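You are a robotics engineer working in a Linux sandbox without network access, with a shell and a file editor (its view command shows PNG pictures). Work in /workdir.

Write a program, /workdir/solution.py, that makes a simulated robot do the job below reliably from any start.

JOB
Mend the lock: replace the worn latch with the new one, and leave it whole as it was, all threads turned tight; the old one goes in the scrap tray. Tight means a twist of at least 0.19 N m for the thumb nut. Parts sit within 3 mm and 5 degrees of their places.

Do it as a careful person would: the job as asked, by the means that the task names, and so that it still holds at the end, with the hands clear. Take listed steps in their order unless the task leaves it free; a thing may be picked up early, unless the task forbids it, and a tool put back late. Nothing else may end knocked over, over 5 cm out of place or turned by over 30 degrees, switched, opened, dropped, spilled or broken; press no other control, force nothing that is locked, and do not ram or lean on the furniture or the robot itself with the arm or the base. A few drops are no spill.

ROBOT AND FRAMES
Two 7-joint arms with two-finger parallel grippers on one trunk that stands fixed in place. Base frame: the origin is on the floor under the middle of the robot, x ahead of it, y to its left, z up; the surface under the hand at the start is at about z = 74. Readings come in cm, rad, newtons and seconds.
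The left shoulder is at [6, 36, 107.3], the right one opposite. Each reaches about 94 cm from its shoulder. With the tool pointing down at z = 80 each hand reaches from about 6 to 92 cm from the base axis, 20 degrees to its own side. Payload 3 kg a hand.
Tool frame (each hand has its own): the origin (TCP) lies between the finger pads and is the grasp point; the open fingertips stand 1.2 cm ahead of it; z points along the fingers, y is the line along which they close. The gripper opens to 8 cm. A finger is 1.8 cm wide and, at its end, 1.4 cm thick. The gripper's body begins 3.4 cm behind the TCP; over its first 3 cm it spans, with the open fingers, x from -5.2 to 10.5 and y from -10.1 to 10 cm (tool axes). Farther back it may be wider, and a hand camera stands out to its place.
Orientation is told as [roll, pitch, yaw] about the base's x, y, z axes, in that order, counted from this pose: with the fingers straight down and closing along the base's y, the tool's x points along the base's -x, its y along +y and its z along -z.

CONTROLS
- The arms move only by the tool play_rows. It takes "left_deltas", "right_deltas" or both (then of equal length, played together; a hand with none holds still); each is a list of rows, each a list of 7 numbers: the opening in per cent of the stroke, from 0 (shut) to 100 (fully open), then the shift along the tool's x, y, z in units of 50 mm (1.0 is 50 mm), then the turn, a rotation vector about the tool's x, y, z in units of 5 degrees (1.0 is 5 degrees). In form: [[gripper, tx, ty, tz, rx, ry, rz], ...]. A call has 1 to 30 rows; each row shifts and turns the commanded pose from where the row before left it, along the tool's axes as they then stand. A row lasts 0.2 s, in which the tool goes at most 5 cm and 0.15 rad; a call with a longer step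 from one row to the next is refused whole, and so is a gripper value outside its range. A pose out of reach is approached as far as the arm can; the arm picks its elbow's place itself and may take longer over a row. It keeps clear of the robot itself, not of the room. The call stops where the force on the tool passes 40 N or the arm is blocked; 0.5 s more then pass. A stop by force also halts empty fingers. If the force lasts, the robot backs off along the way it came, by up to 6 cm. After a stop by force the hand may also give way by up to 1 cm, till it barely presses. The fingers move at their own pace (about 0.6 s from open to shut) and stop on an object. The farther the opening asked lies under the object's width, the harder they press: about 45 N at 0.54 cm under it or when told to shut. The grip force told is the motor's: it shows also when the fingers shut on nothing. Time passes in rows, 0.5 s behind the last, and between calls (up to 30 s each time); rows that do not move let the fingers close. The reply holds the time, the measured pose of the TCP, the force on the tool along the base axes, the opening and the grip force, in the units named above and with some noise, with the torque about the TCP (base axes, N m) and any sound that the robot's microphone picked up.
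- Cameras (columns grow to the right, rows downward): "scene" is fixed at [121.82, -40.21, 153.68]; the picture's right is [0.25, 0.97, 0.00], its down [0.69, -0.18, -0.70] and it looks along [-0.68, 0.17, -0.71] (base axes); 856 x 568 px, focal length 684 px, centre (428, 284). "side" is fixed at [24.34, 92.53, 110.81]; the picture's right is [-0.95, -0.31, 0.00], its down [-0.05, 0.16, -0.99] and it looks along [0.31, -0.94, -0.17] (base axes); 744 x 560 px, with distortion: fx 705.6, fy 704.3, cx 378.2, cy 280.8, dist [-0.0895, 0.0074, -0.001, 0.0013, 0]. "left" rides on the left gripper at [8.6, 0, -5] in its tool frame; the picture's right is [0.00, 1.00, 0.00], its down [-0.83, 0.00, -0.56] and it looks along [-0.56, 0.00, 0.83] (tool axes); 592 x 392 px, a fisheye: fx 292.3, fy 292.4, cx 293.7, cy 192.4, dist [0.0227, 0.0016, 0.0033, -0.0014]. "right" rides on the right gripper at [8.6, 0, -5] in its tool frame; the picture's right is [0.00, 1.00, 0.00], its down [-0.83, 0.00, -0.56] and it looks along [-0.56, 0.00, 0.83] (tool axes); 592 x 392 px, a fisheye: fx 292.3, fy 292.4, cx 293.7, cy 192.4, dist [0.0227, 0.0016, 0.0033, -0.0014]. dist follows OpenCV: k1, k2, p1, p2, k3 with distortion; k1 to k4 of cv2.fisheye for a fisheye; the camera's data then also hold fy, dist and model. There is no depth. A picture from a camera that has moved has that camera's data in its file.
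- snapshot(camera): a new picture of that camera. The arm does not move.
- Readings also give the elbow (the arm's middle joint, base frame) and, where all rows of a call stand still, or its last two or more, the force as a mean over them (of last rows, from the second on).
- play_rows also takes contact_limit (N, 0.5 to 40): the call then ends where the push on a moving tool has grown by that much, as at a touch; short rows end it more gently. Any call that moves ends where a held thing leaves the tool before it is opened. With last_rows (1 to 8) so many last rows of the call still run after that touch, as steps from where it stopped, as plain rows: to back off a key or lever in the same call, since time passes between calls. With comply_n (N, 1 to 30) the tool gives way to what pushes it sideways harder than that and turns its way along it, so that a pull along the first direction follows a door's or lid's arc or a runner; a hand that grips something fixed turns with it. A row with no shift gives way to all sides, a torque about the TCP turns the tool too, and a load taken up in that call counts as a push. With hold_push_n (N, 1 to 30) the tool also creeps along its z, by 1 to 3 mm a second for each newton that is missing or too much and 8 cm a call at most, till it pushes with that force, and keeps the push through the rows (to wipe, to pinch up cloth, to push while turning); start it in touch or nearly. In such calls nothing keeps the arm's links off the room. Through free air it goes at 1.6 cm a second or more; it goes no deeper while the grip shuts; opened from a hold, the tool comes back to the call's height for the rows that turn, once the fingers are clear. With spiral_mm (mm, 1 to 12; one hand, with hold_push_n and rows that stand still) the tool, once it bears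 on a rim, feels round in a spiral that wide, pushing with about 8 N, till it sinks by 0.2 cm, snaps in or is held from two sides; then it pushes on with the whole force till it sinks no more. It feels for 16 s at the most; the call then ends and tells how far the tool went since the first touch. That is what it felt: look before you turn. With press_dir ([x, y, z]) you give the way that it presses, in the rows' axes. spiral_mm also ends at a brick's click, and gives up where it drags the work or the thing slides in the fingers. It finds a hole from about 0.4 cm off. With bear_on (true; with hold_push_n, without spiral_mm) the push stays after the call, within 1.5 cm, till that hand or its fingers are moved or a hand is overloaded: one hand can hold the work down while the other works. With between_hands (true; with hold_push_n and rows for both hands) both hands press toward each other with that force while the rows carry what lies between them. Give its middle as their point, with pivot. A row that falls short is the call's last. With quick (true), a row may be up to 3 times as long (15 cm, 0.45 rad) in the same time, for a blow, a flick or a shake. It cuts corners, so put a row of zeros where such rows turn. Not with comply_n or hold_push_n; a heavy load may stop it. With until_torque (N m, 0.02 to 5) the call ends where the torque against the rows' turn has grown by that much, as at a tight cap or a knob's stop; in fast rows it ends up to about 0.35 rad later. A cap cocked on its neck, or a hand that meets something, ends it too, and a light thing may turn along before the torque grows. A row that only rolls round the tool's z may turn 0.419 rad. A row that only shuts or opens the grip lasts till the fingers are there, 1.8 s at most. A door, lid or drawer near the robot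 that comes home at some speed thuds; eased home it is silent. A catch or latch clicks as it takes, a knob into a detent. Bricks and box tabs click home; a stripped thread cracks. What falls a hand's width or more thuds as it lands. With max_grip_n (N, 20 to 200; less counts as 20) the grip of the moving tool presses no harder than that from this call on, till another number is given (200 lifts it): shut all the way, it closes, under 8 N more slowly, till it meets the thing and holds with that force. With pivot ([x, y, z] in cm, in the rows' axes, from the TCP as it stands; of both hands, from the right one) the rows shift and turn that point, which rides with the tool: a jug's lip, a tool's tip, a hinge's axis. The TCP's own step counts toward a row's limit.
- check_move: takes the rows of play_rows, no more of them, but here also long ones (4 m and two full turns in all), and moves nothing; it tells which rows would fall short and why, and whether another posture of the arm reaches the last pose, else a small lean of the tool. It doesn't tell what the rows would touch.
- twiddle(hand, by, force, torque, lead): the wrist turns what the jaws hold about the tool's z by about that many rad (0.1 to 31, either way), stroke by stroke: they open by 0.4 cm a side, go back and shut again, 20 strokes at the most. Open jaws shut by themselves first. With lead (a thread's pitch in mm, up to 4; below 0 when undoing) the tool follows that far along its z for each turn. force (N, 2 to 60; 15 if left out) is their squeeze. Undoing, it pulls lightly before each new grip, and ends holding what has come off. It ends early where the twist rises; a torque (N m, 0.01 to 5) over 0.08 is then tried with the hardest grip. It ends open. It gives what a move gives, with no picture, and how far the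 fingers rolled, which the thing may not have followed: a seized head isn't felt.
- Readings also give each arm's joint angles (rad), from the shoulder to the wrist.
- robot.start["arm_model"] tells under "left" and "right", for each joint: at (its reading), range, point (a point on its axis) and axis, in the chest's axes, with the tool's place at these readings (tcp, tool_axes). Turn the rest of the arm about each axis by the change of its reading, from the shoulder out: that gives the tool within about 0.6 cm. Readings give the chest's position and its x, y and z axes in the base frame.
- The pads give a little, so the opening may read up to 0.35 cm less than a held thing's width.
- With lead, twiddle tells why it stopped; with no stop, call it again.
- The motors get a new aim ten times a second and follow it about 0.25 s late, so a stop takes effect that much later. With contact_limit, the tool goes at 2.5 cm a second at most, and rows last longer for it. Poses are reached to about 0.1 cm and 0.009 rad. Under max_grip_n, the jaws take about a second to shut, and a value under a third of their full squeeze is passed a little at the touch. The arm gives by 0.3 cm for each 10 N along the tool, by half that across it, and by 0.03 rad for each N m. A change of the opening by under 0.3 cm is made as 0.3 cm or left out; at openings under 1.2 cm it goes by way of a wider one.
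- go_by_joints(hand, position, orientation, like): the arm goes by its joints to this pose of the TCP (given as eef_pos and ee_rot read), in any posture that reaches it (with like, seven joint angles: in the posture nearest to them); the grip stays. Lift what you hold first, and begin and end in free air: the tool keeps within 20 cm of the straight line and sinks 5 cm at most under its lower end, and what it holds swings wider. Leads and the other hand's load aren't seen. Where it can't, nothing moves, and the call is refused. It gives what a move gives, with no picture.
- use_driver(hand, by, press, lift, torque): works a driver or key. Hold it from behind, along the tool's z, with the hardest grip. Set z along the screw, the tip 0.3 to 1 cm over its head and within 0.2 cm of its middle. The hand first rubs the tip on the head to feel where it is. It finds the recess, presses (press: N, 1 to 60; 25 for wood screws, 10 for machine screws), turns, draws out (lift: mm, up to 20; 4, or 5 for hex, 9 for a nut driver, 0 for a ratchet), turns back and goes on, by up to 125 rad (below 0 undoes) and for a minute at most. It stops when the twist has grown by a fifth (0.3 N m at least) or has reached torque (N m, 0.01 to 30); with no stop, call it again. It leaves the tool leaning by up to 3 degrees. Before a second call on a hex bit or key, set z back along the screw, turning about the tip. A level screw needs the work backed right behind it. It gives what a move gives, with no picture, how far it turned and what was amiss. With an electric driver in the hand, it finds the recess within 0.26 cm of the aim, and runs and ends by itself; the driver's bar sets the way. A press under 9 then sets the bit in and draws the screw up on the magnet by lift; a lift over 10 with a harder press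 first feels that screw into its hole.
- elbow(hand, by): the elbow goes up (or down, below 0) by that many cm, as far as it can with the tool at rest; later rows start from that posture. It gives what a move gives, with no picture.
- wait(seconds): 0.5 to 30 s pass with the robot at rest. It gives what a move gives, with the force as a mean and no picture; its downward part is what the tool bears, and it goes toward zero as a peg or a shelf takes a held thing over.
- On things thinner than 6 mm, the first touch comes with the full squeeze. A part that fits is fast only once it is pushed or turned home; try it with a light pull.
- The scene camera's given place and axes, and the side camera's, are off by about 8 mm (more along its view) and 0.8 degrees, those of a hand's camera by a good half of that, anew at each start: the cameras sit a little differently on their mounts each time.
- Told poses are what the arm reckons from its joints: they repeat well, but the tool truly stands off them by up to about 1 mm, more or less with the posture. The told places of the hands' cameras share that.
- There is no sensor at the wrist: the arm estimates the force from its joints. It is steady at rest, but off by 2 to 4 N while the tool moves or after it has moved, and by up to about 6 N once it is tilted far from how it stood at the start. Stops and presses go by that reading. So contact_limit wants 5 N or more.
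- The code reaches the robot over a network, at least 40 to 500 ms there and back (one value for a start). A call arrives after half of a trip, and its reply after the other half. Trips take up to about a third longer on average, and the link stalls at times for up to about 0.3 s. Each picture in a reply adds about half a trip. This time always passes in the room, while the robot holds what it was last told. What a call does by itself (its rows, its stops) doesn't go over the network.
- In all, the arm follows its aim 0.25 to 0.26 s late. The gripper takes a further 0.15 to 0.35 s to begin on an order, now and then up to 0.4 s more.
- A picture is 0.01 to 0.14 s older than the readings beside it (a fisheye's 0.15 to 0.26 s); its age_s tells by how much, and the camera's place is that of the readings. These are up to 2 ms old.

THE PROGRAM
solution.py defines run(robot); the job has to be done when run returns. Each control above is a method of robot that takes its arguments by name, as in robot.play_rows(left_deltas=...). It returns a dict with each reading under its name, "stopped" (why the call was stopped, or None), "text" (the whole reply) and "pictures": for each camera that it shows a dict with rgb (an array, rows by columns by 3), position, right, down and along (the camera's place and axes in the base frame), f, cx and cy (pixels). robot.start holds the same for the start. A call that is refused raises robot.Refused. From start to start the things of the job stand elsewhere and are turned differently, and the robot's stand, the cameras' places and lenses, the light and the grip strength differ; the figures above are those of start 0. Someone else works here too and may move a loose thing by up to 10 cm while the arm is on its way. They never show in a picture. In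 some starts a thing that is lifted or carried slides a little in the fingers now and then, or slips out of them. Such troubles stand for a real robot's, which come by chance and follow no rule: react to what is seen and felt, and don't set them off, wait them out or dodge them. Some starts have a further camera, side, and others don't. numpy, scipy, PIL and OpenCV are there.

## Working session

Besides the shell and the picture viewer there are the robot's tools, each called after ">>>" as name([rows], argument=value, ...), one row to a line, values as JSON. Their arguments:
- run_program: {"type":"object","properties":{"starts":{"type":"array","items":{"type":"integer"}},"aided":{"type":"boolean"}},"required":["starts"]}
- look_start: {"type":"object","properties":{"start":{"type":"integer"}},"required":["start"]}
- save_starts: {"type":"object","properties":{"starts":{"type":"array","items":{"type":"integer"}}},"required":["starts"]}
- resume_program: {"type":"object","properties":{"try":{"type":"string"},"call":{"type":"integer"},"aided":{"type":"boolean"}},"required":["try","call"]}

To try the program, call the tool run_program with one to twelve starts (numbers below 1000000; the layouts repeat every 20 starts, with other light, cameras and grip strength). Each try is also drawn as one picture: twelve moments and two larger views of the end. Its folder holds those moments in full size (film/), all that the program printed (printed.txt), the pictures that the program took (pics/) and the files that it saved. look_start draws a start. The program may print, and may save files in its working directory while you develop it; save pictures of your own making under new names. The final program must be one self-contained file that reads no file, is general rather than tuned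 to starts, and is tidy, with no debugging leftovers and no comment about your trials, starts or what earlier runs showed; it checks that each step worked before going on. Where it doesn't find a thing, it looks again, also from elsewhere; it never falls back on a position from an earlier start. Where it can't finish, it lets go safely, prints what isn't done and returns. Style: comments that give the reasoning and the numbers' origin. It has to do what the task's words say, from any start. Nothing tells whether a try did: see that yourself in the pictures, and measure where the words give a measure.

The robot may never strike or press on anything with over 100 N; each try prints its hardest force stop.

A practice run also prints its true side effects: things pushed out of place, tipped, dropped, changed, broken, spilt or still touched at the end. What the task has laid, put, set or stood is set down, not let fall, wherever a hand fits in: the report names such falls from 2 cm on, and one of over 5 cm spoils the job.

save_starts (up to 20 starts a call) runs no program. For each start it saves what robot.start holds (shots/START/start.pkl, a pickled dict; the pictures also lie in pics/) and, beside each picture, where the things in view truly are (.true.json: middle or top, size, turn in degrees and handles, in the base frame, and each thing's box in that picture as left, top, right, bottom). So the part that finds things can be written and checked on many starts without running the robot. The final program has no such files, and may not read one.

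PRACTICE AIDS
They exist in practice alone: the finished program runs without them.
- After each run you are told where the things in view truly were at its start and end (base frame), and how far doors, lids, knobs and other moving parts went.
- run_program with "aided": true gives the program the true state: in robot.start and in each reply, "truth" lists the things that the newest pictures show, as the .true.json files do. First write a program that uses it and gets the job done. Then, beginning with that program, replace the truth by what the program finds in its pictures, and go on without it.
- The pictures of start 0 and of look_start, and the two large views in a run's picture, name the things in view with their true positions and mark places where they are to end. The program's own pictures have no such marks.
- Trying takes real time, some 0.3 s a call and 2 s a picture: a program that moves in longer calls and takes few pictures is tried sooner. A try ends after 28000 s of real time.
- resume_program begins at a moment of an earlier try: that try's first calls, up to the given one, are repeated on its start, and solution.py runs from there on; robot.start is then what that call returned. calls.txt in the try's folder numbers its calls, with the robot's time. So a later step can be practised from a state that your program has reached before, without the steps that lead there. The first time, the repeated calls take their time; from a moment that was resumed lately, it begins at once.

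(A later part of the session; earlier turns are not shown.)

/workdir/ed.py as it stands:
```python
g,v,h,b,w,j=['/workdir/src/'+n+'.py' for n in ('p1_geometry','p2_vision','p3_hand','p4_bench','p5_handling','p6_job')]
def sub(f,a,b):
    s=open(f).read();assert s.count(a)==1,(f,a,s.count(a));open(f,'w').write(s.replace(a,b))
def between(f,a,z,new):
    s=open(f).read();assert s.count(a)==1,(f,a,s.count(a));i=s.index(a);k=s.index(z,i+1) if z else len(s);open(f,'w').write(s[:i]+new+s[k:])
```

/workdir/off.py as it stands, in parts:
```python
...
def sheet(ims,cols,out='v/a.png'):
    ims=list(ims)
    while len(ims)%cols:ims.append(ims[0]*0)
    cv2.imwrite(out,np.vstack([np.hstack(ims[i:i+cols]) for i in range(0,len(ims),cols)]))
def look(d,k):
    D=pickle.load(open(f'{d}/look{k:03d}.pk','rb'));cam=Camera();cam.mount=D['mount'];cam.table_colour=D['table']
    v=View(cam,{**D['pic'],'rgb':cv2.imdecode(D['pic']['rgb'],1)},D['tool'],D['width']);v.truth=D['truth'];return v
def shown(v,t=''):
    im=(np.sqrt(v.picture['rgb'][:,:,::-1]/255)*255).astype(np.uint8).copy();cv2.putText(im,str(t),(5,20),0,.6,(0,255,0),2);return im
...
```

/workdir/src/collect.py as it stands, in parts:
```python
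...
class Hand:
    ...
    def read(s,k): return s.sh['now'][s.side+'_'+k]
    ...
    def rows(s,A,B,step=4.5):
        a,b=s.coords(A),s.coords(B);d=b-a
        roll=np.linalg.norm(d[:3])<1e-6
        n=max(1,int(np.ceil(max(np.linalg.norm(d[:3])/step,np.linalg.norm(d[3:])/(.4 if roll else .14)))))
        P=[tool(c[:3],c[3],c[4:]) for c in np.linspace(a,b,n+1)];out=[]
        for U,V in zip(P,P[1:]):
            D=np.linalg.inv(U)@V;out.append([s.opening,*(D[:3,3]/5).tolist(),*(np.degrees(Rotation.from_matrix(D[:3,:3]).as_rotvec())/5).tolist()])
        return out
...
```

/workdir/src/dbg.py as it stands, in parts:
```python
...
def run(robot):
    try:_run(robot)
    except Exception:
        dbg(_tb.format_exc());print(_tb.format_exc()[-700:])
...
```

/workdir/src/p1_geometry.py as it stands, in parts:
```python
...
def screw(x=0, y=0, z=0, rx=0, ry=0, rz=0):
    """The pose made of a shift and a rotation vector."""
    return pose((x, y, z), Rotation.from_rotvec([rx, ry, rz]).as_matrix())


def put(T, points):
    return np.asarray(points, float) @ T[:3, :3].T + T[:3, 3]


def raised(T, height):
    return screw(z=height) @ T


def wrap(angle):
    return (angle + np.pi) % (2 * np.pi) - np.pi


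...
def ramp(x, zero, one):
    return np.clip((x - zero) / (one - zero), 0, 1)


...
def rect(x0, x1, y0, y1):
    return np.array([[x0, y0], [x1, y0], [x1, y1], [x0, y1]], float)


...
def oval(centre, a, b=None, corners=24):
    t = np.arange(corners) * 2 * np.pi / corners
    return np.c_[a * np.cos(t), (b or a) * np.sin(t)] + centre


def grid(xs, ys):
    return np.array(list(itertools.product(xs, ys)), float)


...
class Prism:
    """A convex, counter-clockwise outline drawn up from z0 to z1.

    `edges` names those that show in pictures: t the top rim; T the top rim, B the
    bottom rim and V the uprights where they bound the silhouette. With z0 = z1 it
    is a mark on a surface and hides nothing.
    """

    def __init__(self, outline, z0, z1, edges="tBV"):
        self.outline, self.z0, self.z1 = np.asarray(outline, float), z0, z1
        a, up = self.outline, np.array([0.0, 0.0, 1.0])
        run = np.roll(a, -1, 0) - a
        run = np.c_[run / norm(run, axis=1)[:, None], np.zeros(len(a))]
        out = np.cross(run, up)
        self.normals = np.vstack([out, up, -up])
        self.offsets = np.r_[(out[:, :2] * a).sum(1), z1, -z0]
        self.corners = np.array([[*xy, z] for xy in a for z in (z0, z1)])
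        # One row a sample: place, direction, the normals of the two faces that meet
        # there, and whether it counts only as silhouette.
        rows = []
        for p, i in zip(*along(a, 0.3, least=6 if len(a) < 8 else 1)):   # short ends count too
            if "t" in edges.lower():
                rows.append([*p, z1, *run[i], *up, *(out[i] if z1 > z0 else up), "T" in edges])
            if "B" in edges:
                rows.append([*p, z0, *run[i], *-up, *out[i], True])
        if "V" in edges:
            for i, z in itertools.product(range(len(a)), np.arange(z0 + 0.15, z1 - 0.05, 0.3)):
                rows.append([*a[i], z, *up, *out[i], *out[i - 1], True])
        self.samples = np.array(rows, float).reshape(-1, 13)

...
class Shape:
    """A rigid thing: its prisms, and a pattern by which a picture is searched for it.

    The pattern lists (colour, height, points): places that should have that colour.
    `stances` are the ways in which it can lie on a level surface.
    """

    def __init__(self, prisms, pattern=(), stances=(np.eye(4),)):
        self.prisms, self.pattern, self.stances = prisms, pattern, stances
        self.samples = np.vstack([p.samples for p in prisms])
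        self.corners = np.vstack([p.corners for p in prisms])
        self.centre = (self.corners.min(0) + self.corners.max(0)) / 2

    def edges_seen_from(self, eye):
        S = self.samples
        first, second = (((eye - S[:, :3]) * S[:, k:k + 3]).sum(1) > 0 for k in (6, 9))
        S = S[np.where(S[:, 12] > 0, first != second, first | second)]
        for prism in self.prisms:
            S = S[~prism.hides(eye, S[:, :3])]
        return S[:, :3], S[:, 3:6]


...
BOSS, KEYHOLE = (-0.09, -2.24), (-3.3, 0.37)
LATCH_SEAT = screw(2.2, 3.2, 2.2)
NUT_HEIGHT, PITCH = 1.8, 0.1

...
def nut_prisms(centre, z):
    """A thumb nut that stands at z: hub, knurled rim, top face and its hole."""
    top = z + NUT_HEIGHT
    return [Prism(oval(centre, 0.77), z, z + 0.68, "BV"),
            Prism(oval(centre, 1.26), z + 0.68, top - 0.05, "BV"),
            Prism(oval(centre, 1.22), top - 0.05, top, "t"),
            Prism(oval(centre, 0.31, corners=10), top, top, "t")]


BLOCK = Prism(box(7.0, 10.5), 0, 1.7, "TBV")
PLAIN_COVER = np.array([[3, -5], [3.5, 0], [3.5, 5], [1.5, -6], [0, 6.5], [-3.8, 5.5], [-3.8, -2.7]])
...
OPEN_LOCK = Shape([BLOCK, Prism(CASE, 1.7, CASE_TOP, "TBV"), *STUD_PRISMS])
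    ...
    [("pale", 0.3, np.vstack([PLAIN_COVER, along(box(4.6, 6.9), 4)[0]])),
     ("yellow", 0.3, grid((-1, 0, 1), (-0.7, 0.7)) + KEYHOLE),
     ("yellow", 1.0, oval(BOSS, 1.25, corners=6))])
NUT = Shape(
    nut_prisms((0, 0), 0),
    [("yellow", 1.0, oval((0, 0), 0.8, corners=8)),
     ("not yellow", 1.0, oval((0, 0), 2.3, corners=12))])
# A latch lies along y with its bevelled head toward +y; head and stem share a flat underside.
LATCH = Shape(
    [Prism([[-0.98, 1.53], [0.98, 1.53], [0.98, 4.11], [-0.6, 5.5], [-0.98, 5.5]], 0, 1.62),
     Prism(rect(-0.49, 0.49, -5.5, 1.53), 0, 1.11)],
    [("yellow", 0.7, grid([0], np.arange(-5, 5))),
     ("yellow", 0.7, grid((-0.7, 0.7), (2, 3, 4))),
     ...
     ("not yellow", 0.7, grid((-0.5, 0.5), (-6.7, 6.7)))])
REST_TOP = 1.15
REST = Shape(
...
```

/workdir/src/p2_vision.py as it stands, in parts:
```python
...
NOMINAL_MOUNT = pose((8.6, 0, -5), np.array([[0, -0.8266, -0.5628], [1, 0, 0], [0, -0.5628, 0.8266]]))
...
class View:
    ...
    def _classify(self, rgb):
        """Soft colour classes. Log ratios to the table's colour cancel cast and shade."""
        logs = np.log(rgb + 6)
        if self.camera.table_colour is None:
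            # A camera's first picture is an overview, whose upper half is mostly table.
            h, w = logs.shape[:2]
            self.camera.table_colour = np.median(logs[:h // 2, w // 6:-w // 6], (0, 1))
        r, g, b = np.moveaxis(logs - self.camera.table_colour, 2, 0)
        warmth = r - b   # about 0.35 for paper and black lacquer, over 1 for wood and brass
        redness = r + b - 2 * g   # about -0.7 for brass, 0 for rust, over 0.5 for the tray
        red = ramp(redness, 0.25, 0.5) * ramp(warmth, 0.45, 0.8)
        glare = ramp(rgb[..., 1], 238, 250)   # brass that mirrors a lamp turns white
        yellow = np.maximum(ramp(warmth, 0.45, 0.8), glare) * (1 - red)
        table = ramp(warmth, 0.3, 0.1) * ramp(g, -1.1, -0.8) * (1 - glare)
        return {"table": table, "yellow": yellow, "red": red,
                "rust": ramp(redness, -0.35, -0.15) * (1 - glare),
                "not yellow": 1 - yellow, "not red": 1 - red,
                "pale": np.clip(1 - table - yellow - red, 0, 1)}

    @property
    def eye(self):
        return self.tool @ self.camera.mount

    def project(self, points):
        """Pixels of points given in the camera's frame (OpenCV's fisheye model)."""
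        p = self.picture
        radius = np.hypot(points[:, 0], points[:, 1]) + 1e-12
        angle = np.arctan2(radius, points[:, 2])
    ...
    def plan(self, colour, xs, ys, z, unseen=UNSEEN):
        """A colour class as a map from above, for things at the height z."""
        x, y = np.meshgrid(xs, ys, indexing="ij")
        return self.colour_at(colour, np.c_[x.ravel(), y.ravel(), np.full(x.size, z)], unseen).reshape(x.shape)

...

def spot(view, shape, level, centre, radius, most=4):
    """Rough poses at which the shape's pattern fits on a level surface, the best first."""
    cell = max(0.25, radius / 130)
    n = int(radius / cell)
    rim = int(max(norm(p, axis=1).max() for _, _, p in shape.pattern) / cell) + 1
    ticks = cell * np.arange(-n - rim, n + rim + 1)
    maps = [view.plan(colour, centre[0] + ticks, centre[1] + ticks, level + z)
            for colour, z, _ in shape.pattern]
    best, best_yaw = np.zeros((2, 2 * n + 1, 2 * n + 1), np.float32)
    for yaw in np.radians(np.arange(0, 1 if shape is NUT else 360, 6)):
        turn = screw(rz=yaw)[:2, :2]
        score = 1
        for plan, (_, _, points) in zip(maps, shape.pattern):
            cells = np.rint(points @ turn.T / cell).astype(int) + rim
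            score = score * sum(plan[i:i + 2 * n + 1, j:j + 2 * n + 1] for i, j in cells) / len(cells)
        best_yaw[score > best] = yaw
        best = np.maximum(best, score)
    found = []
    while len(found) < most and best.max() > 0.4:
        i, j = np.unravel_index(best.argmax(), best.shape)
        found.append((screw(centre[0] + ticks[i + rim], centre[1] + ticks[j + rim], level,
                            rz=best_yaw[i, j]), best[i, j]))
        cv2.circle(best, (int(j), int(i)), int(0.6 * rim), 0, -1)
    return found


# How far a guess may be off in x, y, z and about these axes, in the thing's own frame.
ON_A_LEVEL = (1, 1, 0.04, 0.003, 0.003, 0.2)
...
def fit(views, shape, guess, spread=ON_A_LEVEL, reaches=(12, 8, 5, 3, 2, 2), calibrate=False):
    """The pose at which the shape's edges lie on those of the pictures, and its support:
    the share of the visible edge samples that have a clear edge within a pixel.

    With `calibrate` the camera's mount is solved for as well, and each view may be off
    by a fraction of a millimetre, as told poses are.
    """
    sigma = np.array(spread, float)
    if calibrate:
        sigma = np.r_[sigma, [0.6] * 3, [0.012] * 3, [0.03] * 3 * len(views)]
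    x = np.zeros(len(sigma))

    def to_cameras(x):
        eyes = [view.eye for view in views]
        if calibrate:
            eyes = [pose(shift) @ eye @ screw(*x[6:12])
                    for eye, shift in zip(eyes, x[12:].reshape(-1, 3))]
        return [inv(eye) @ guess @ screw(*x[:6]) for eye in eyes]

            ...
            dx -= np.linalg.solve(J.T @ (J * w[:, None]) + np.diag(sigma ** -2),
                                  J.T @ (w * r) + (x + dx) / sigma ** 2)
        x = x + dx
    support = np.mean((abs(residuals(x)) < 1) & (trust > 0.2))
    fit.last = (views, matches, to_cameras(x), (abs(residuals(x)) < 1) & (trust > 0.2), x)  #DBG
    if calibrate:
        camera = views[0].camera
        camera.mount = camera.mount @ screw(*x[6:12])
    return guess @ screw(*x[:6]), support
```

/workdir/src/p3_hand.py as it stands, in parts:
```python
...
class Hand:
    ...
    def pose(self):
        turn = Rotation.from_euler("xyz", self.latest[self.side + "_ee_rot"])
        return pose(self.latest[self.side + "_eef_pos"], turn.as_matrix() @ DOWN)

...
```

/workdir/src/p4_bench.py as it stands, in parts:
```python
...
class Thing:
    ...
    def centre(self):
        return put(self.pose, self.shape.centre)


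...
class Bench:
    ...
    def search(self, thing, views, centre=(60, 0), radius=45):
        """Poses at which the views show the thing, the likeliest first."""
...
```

```bash
cd /workdir && grep -h "   on " runs/017_start*/log.txt | cut -c10-130; for n in "new latch" "worn latch" "thumb nut" "cover (" "cover rest" "scrap tray"; do echo -n "$n: "; grep -h "match $n" runs/017_start[0-8]/log.txt runs/017_start10/log.txt| sed -E 's/.*\(([-0-9. ]+) y.*support ([0-9.]+).*/\1 \2/' | awk '{printf "%d:%s ", ($3-74)*1, $4}'; echo; done; grep calibrated runs/017_start*/log.txt | grep left | cut -c1-140
```

```text
 on cover rest (65.97 -45.47 74.03 y179.5 t0.0) (65.87 -45.49 74.02 y180.0 t0.0) 0.459
 on scrap tray (85.88 -8.88 74.00 y170.1 t0.0) (85.98 -8.88 74.00 y170.2 t0.0) 0.753
 on cover rest (61.93 -35.53 74.06 y-0.1 t0.0) (61.92 -35.53 74.04 y0.0 t0.0) 0.87
 on scrap tray (70.67 11.20 74.03 y168.0 t0.0) (70.70 11.15 74.02 y167.9 t0.0) 0.875
 on cover rest (61.97 -30.55 74.02 y0.0 t0.0) (61.97 -30.55 74.01 y-0.0 t0.0) 0.951
 on scrap tray (72.68 19.52 73.99 y156.7 t0.0) (72.67 19.44 74.00 y156.9 t0.0) 0.571
 on cover rest (66.89 -30.44 74.01 y-0.1 t0.0) (66.94 -30.45 74.01 y0.1 t0.0) 0.873
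 on cover rest (61.97 -35.56 74.05 y0.1 t0.0) (61.99 -35.61 74.04 y-0.2 t0.0) 0.983
 on scrap tray (72.72 15.65 73.99 y12.3 t0.0) (72.66 15.64 74.00 y12.2 t0.0) 0.786
 on cover rest (66.89 -30.47 74.02 y0.2 t0.0) (66.90 -30.47 74.02 y0.2 t0.0) 0.926
 on scrap tray (86.26 13.15 73.99 y1.8 t0.0) (86.38 13.37 73.99 y1.6 t0.0) 0.556
 on cover rest (62.00 -35.47 74.01 y0.0 t0.0) (62.02 -35.44 74.01 y-0.1 t0.0) 0.935
 on scrap tray (69.91 12.40 74.03 y24.9 t0.0) (70.06 12.29 74.03 y24.7 t0.0) 0.645
 on cover rest (66.94 -35.44 74.01 y-0.0 t0.0) (66.96 -35.49 74.01 y0.0 t0.0) 0.958
 on scrap tray (65.04 16.92 73.98 y90.4 t0.0) (65.06 16.85 74.01 y90.8 t0.0) 0.901
 on cover rest (66.96 -40.43 74.06 y0.1 t0.1) (66.97 -40.42 74.05 y0.0 t0.1) 0.794
 on scrap tray (66.89 9.53 74.00 y163.6 t0.0) (66.87 9.49 74.01 y163.4 t0.0) 0.935
 on cover rest (61.98 -35.53 74.05 y0.0 t0.0) (62.00 -35.51 74.04 y-0.0 t0.0) 0.877
 on scrap tray (61.16 16.28 74.00 y9.1 t0.0) (61.01 16.25 74.01 y9.6 t0.0) 0.825
 on cover rest (67.04 -40.50 74.04 y0.1 t0.0) (67.08 -40.49 74.04 y0.1 t0.0) 0.974
 on scrap tray (67.67 10.82 74.01 y7.9 t0.0) (67.52 10.93 74.01 y8.1 t0.0) 0.962
new latch: 0:0.80 0:0.94 2:0.86 0:0.88 0:0.97 2:0.83 0:0.96 0:0.90 2:0.86 0:0.93 0:0.91 0:0.97 0:0.93 2:0.90 0:0.97 0:1.00 2:0.84 0:0.97 0:0.94 2:0.90 0:0.96 0:0.64 0:0.89 0:0.98 2:0.81 0:0.94 0:0.73 0:0.93 0:0.88 2:0.87 0:0.76 0:0.93 2:0.84 
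worn latch: 2:0.82 2:0.81 0:0.85 2:0.75 2:0.85 0:0.88 2:0.78 2:0.89 0:0.88 2:0.80 2:0.82 0:0.92 2:0.77 2:0.87 0:0.95 2:0.80 2:0.87 0:0.91 2:0.82 2:0.69 0:0.87 2:0.79 2:0.78 0:0.88 2:0.74 2:0.82 0:0.92 
thumb nut: 0:0.92 0:0.84 0:0.88 0:0.88 0:0.88 0:0.90 0:0.84 0:0.90 0:0.88 0:0.94 0:0.94 0:0.94 0:0.84 0:0.88 0:0.90 0:0.92 0:0.96 0:0.88 0:0.90 0:0.86 0:0.92 0:0.90 0:0.94 0:0.88 2:0.08 0:0.86 0:0.92 0:0.86 0:0.92 0:0.92 0:0.90 0:0.88 0:0.92 0:0.86 0:0.88 0:0.90 0:0.90 0:0.90 0:0.86 0:0.80 0:0.84 0:0.92 0:0.88 0:0.86 0:0.86 0:0.78 0:0.92 0:0.82 0:0.92 0:0.82 0:0.86 0:0.90 0:0.88 0:0.84 0:0.88 
cover (: 4:0.94 4:0.93 1:0.98 1:0.98 1:0.95 4:0.94 4:0.89 4:0.86 1:0.94 1:0.95 1:0.95 4:0.87 4:0.92 4:0.93 1:0.96 1:0.98 1:0.97 4:0.92 4:0.95 4:0.92 1:0.98 1:0.99 1:0.98 4:0.94 4:0.94 4:0.90 1:0.93 1:0.98 1:0.96 4:0.88 3:0.93 3:0.91 1:0.95 1:0.99 1:0.97 4:0.93 4:0.85 4:0.85 1:0.81 1:0.86 1:0.78 4:0.85 4:0.95 4:0.83 1:0.98 1:0.97 1:0.97 4:0.89 3:0.95 3:0.96 1:0.96 1:0.94 1:0.96 4:0.92 
cover rest: 0:0.66 0:0.94 0:0.32 0:0.92 0:0.95 0:0.95 0:0.95 0:0.96 0:0.95 
scrap tray: 0:0.97 0:0.96 0:0.66 0:0.64 0:0.74 0:0.62 0:0.94 0:0.79 0:0.88 0:0.80 0:0.75 0:0.90 0:0.57 0:0.75 0:0.71 0:0.80 0:0.75 0:0.75 
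runs/017_start1/log.txt: 413.9 calibrated left (59.00 -11.00 74.03 y0.2 t0.1) 0.91 [-0.31, 0.2, 0.5, -0.004, 0.001, -0.003]
runs/017_start10/log.txt: 416.3 calibrated left (58.98 -6.04 73.96 y-0.0 t0.1) 0.884 [0.027, 0.313, 0.125, -0.003, 0.004, -0.003]
runs/017_start11/log.txt: 397.4 calibrated left (64.02 -5.66 73.96 y-0.1 t0.0) 0.484 [-0.174, 0.288, 0.309, 0.002, -0.011, -0.005]
runs/017_start11/log.txt: 436.8 calibrated left (64.04 -5.66 73.96 y-0.1 t0.1) 0.472 [-0.164, 0.231, 0.278, -0.0, -0.011, -0.006]
runs/017_start11/log.txt: 476.1 calibrated left (64.04 -5.76 73.96 y0.0 t0.1) 0.456 [-0.094, 0.421, 0.07, 0.004, -0.014, -0.01]
runs/017_start11/log.txt: 509.1 calibrated left (63.92 -5.80 73.96 y0.6 t0.1) 0.451 [-0.6, 0.63, 0.231, 0.009, -0.003, -0.011]
runs/017_start11/log.txt: 542.9 calibrated left (64.04 -5.66 73.96 y0.3 t0.1) 0.485 [-0.172, 0.275, 0.264, -0.0, -0.009, -0.011]
runs/017_start11/log.txt: 582.9 calibrated left (64.05 -5.29 73.96 y2.7 t0.0) 0.438 [0.122, 0.637, 0.197, 0.012, -0.001, -0.052]
runs/017_start2/log.txt: 400.8 calibrated left (58.95 -11.04 74.02 y0.1 t0.0) 0.9 [0.029, -0.249, -0.659, -0.006, -0.004, -0.006]
runs/017_start3/log.txt: 441.5 calibrated left (63.95 -5.99 74.01 y-0.0 t0.1) 0.875 [-0.358, -0.048, 0.458, 0.002, 0.001, -0.01]
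runs/017_start4/log.txt: 436.5 calibrated left (59.06 -11.08 73.99 y0.0 t0.1) 0.916 [0.151, -0.272, -1.125, -0.004, 0.004, -0.001]
runs/017_start6/log.txt: 385.1 calibrated left (63.98 -11.01 73.95 y0.1 t0.1) 0.873 [-0.037, -0.101, -0.302, -0.005, -0.002, -0.001]
```

```bash
cd /workdir && cat > t8.py <<'E'
from off import *
ims=[]
for s,k in ((0,9),(1,30),(2,9),(3,9),(4,30),(6,9),(7,38),(8,9),(9,42),(10,28),(11,9),(5,9)):
    v=look(f'runs/017_start{s}',k);rgb=cv2.GaussianBlur(v.picture['rgb'].astype(np.float32),(0,0),.8)
    r,g,b=np.moveaxis(np.log(rgb+6)-v.camera.table_colour,2,0);red=r+b-2*g;y=v.colours['yellow']
    im=cv2.applyColorMap(np.uint8(255*ramp(red,-1,.2)),cv2.COLORMAP_JET)*y[...,None]+(1-y[...,None])*shown(v)*.5
    ims.append(cv2.resize(im.astype(np.uint8),None,fx=.7,fy=.7,interpolation=cv2.INTER_AREA))
ims[-1][:12,:240]=cv2.applyColorMap(np.uint8(np.tile(np.linspace(0,255,240),(12,1))),cv2.COLORMAP_JET)
sheet(ims,4)
E
python3 t8.py
```

```text
(no output)
```

View /workdir/v/a.png

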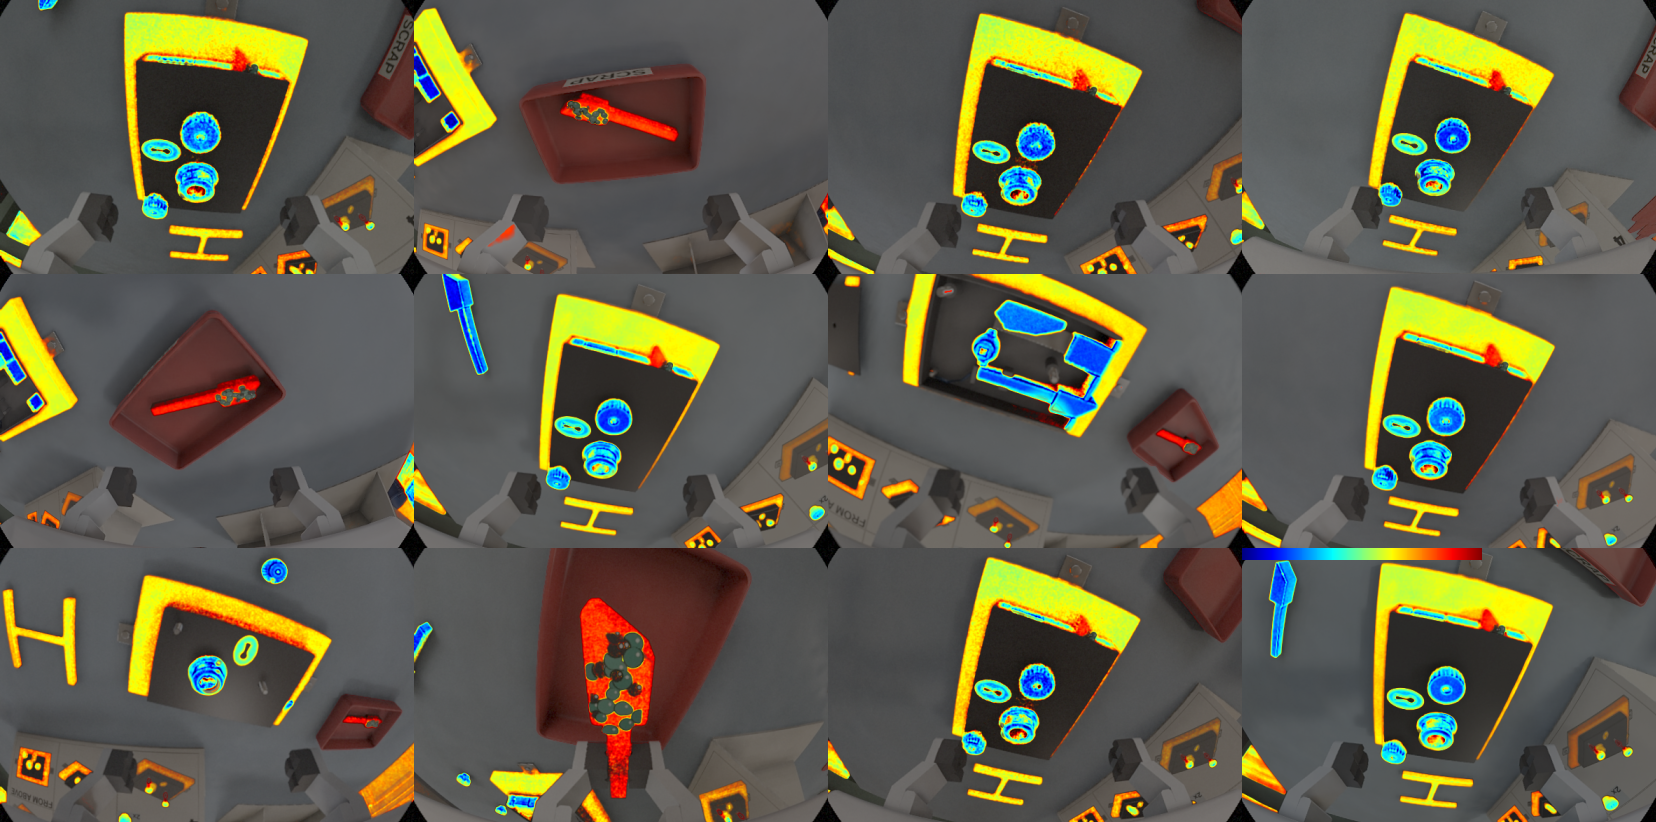

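```bash
cd /workdir && cp -r src src_017 && cat > e1.py <<'E'
from ed import *
sub(g,'''def wrap(angle):''','''def backed(tool, distance):
    return tool @ screw(z=-distance)


def about(point, T):
    """The motion T, made about a point instead of the origin."""
    return pose(point) @ T @ inv(pose(point))


def tilt(T):
    return np.arccos(np.clip(T[2, 2], -1, 1))


def heading(T):
    """The yaw of a thing's y axis, which stays level when a latch rolls over."""
    return np.arctan2(-T[0, 1], T[1, 1])


def wrap(angle):''')
between(g,'    `edges` names those','    def __init__(self, outline','''    `edges` names those that show in pictures: t the top rim, b the bottom rim, and, only
    where they bound the silhouette, T the top rim and V the uprights. With z0 = z1 it
    is a mark on a surface and hides nothing.
    """

''')
sub(g,'edges="tBV"','edges="tbV"')
sub(g,'''            if "B" in edges:
                rows.append([*p, z0, *run[i], *-up, *out[i], True])''','''            if "b" in edges:
                rows.append([*p, z0, *run[i], *-up, *out[i], False])''')
between(g,'    The pattern lists (colour','    def edges_seen_from','''    The pattern lists (colour, height, points): places that should have that colour. Its
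    first entry lies inside the thing, and so holds however the thing is turned.
    `tumbles` are turns from which a fit finds any way in which it can come to lie.
    """

    def __init__(self, prisms, pattern=(), tumbles=()):
        self.prisms, self.pattern = prisms, pattern
        self.samples = np.vstack([p.samples for p in prisms])
        self.corners = np.vstack([p.corners for p in prisms])
        self.centre = (self.corners.min(0) + self.corners.max(0)) / 2
        self.tumbles = [about(self.centre, turn) for turn in (screw(), *tumbles)]

    def underside(self, T):
        return put(T, self.corners)[:, 2].min()

    def resting(self, T, level):
        return raised(T, level - self.underside(T))

''')
s=open(g).read()
for a,b_ in (('"BV"','"bV"'),('"TBV"','"TbV"'),('"TB"','"Tb"'),('"B")','"b")')): s=s.replace(a,b_)
open(g,'w').write(s)
sub(g,'NUT_HEIGHT, PITCH = 1.8, 0.1','NUT_HEIGHT, NUT_RIM, PITCH = 1.8, 1.24, 0.1   # NUT_RIM: the height of its rim\'s middle')
sub(g,'hub, knurled rim, top face and its hole.','hub, knurled rim, top face, and both ends of its hole.')
sub(g,'''            Prism(oval(centre, 0.31, corners=10), top, top, "t")]''','''            Prism(oval(centre, 0.31, corners=10), top, top, "t"),
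            Prism(oval(centre, 0.31, corners=10), z, z, "b")]''')
sub(g,'''BLOCK = Prism(''','''def latch_shape(colour, on_head):
    """A latch lies along y, its bevelled head toward +y; head and stem share a flat underside."""
    around = [grid((-1.6, 1.6), (-5, -3, -1)), grid((-2.4, 2.4), (2, 4))]
    return Shape(
        [Prism([[-0.98, 1.53], [0.98, 1.53], [0.98, 4.11], [-0.6, 5.5], [-0.98, 5.5]], 0, 1.62),
         Prism(rect(-0.49, 0.49, -5.5, 1.53), 0, 1.11)],
        [(colour, 0.7, np.vstack([grid([0], np.arange(-5, 1)), *on_head])),
         ("not " + colour, 0.7, np.vstack(around)),
         ("not " + colour, 0.7, grid((-0.5, 0.5), (-6.7, 6.7)))],
        [screw(rz=flip) @ screw(rx=pitch) @ screw(ry=roll * np.pi / 2)
         for flip in (0, np.pi) for pitch in (0, 0.25, -0.25) for roll in range(4)][1:])


BLOCK = Prism(''')
between(g,'''     ("yellow", 0.3, grid((-1, 0, 1)''','REST_TOP = 1.15','''     ("yellow", 0.3, grid((-1, 0, 1), (-0.7, 0.7)) + KEYHOLE),
     ("yellow", 1.0, oval(BOSS, 1.25, corners=6))],
    [screw(rx=x, ry=y) for x, y in oval((0, 0), 0.22, corners=6)])
NUT = Shape(
    nut_prisms((0, 0), 0),
    [("brass", 1.0, oval((0, 0), 0.8, corners=8)),
     ("not brass", 1.0, oval((0, 0), 2.3, corners=12))],
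    [screw(rx=np.pi), *(screw(rx=x, ry=y) for x, y in oval((0, 0), 1.35, corners=10))])
NEW_LATCH = latch_shape("brass", [grid((-0.6, 0.6), (2, 3, 4))])
WORN_LATCH = latch_shape("rust", [grid([0], (3.8, 4.4))])   # crud hides most of its head
''')
# vision
between(v,'        redness = r + b','    @property','''        redness = r + b - 2 * g   # about -0.7 for brass, -0.25 for wood, 0 for rust, 0.6 for the tray
        glare = ramp(rgb[..., 1], 238, 250)   # brass that mirrors a lamp turns white
        red = ramp(redness, 0.25, 0.5) * ramp(warmth, 0.45, 0.8)
        yellow = np.maximum(ramp(warmth, 0.45, 0.8), glare) * (1 - red)
        table = ramp(warmth, 0.3, 0.1) * ramp(g, -1.1, -0.8) * (1 - glare)
        # Brass fades toward white well before the glare is full.
        brass = np.maximum(ramp(redness, -0.3, -0.45), ramp(rgb[..., 0], 235, 250))
        colours = {"table": table, "yellow": yellow, "red": red,
                   "brass": yellow * brass,
                   "rust": yellow * ramp(redness, -0.2, -0.1) * (1 - brass),
                   "pale": np.clip(1 - table - yellow - red, 0, 1)}
        return {**colours, **{"not " + name: 1 - share for name, share in colours.items()}}

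''')
between(v,'def spot(','    cell = max','''def spot(views, shape, level, centre, radius, most):
    """Rough upright poses at which the shape's pattern fits on a level, the best first."""
''')
sub(v,'''    maps = [view.plan(colour, centre[0] + ticks, centre[1] + ticks, level + z)
            for colour, z, _ in shape.pattern]''','''    xs, ys = centre[0] + ticks, centre[1] + ticks
    maps = [np.mean([view.plan(colour, xs, ys, level + z) for view in views], 0)
            for colour, z, _ in shape.pattern]''')
sub(v,'''        found.append((screw(centre[0] + ticks[i + rim], centre[1] + ticks[j + rim], level,
                            rz=best_yaw[i, j]), best[i, j]))''','''        found.append((best[i, j], screw(xs[i + rim], ys[j + rim], level, rz=best_yaw[i, j])))''')
sub(v,'best.max() > 0.4','best.max() > 0.3')
between(v,'# How far a guess may be off','    sigma = np.array(spread','''# How far a guess may be off along x, y, z and about these axes.
PINNED = (0.1, 0.1, 0.04, 0.003, 0.003, 0.008)
ON_A_LEVEL = (1, 1, 0.04, 0.003, 0.003, 0.2)
ANYHOW = (1, 1, 1, 0.2, 0.2, 0.2)
# How far edges are sought in each round of a fit, in pixels.
NEAR, WIDE = (8, 5, 3, 2, 2), (16, 12, 8, 5, 3, 2, 2)


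def fit(views, shape, guess, spread, reaches, frame=None, calibrate=False):
    """The pose at which the shape's edges lie on those of the pictures, and its support:
    the share of the visible edge samples that have a clear edge within a pixel.

    The spread refers to `frame`, or else to the base's axes at the shape's centre.
    With `calibrate` the camera's mount is solved for as well, and each view may be off
    by a fraction of a millimetre, as told poses are.
    """
    if frame is None:
        frame = pose(put(guess, shape.centre))
    in_frame = inv(frame) @ guess
''')
sub(v,'return [inv(eye) @ guess @ screw(*x[:6]) for eye in eyes]','return [inv(eye) @ frame @ screw(*x[:6]) @ in_frame for eye in eyes]')
sub(v,'    return guess @ screw(*x[:6]), support','    return frame @ screw(*x[:6]) @ in_frame, support')
E
python3 e1.py && cat > t9.py <<'E'
from off import *
import re,glob
# left calibration, several schedules
def sets(d):
    L=open(d+'/log.txt').read().split('\n');out=[];ks=[]
    for l in L:
        m=re.search(r'LOOK (\d+)',l)
        if m:ks.append(int(m.group(1)))
        m=re.search(r'calibrated (\w+) \(([-\d. ]+) y([-\d.]+)',l)
        if m:
            if m.group(1)=='right':lock=screw(*map(float,m.group(2).split()),rz=np.radians(float(m.group(3))))
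            else:out.append((ks[-5:],lock))
    return out
for d in sorted(glob.glob('runs/017*')):
  for ks,lock in sets(d)[:2]:
    V=[look(d,k) for k in ks];cam=V[0].camera
    for v in V:v.camera=cam
    o=[]
    for sh in ((0,0,0),(.5,0,0),(-.5,0,0),(0,.5,0),(0,-.5,0),(0,0,.7),(0,0,-.7)):
        cam.mount=NOMINAL_MOUNT@screw(*sh);T,s=fit(V,OPEN_LOCK,lock,PINNED,WIDE,calibrate=True);o.append(round(float(s),2))
    print(d[-7:],o,(inv(NOMINAL_MOUNT)@cam.mount)[:3,3])
E
python3 t9.py
```

```text
_start1 [0.91, 0.91, 0.91, 0.91, 0.91, 0.91, 0.91] [-0.311  0.193  0.502]
start10 [0.89, 0.89, 0.89, 0.89, 0.89, 0.89, 0.89] [0.028 0.32  0.112]
start11 [0.85, 0.46, 0.85, 0.85, 0.85, 0.84, 0.85] [-0.522  0.487  0.521]
start11 [0.84, 0.45, 0.84, 0.84, 0.84, 0.84, 0.84] [-0.522  0.41   0.515]
_start2 [0.9, 0.9, 0.9, 0.9, 0.9, 0.9, 0.9] [ 0.028 -0.248 -0.665]
_start3 [0.88, 0.87, 0.88, 0.87, 0.88, 0.87, 0.88] [-0.36  -0.046  0.455]
_start4 [0.91, 0.91, 0.91, 0.91, 0.91, 0.91, 0.91] [ 0.146 -0.268 -1.13 ]
_start6 [0.87, 0.87, 0.87, 0.87, 0.87, 0.87, 0.87] [-0.038 -0.094 -0.315]
```

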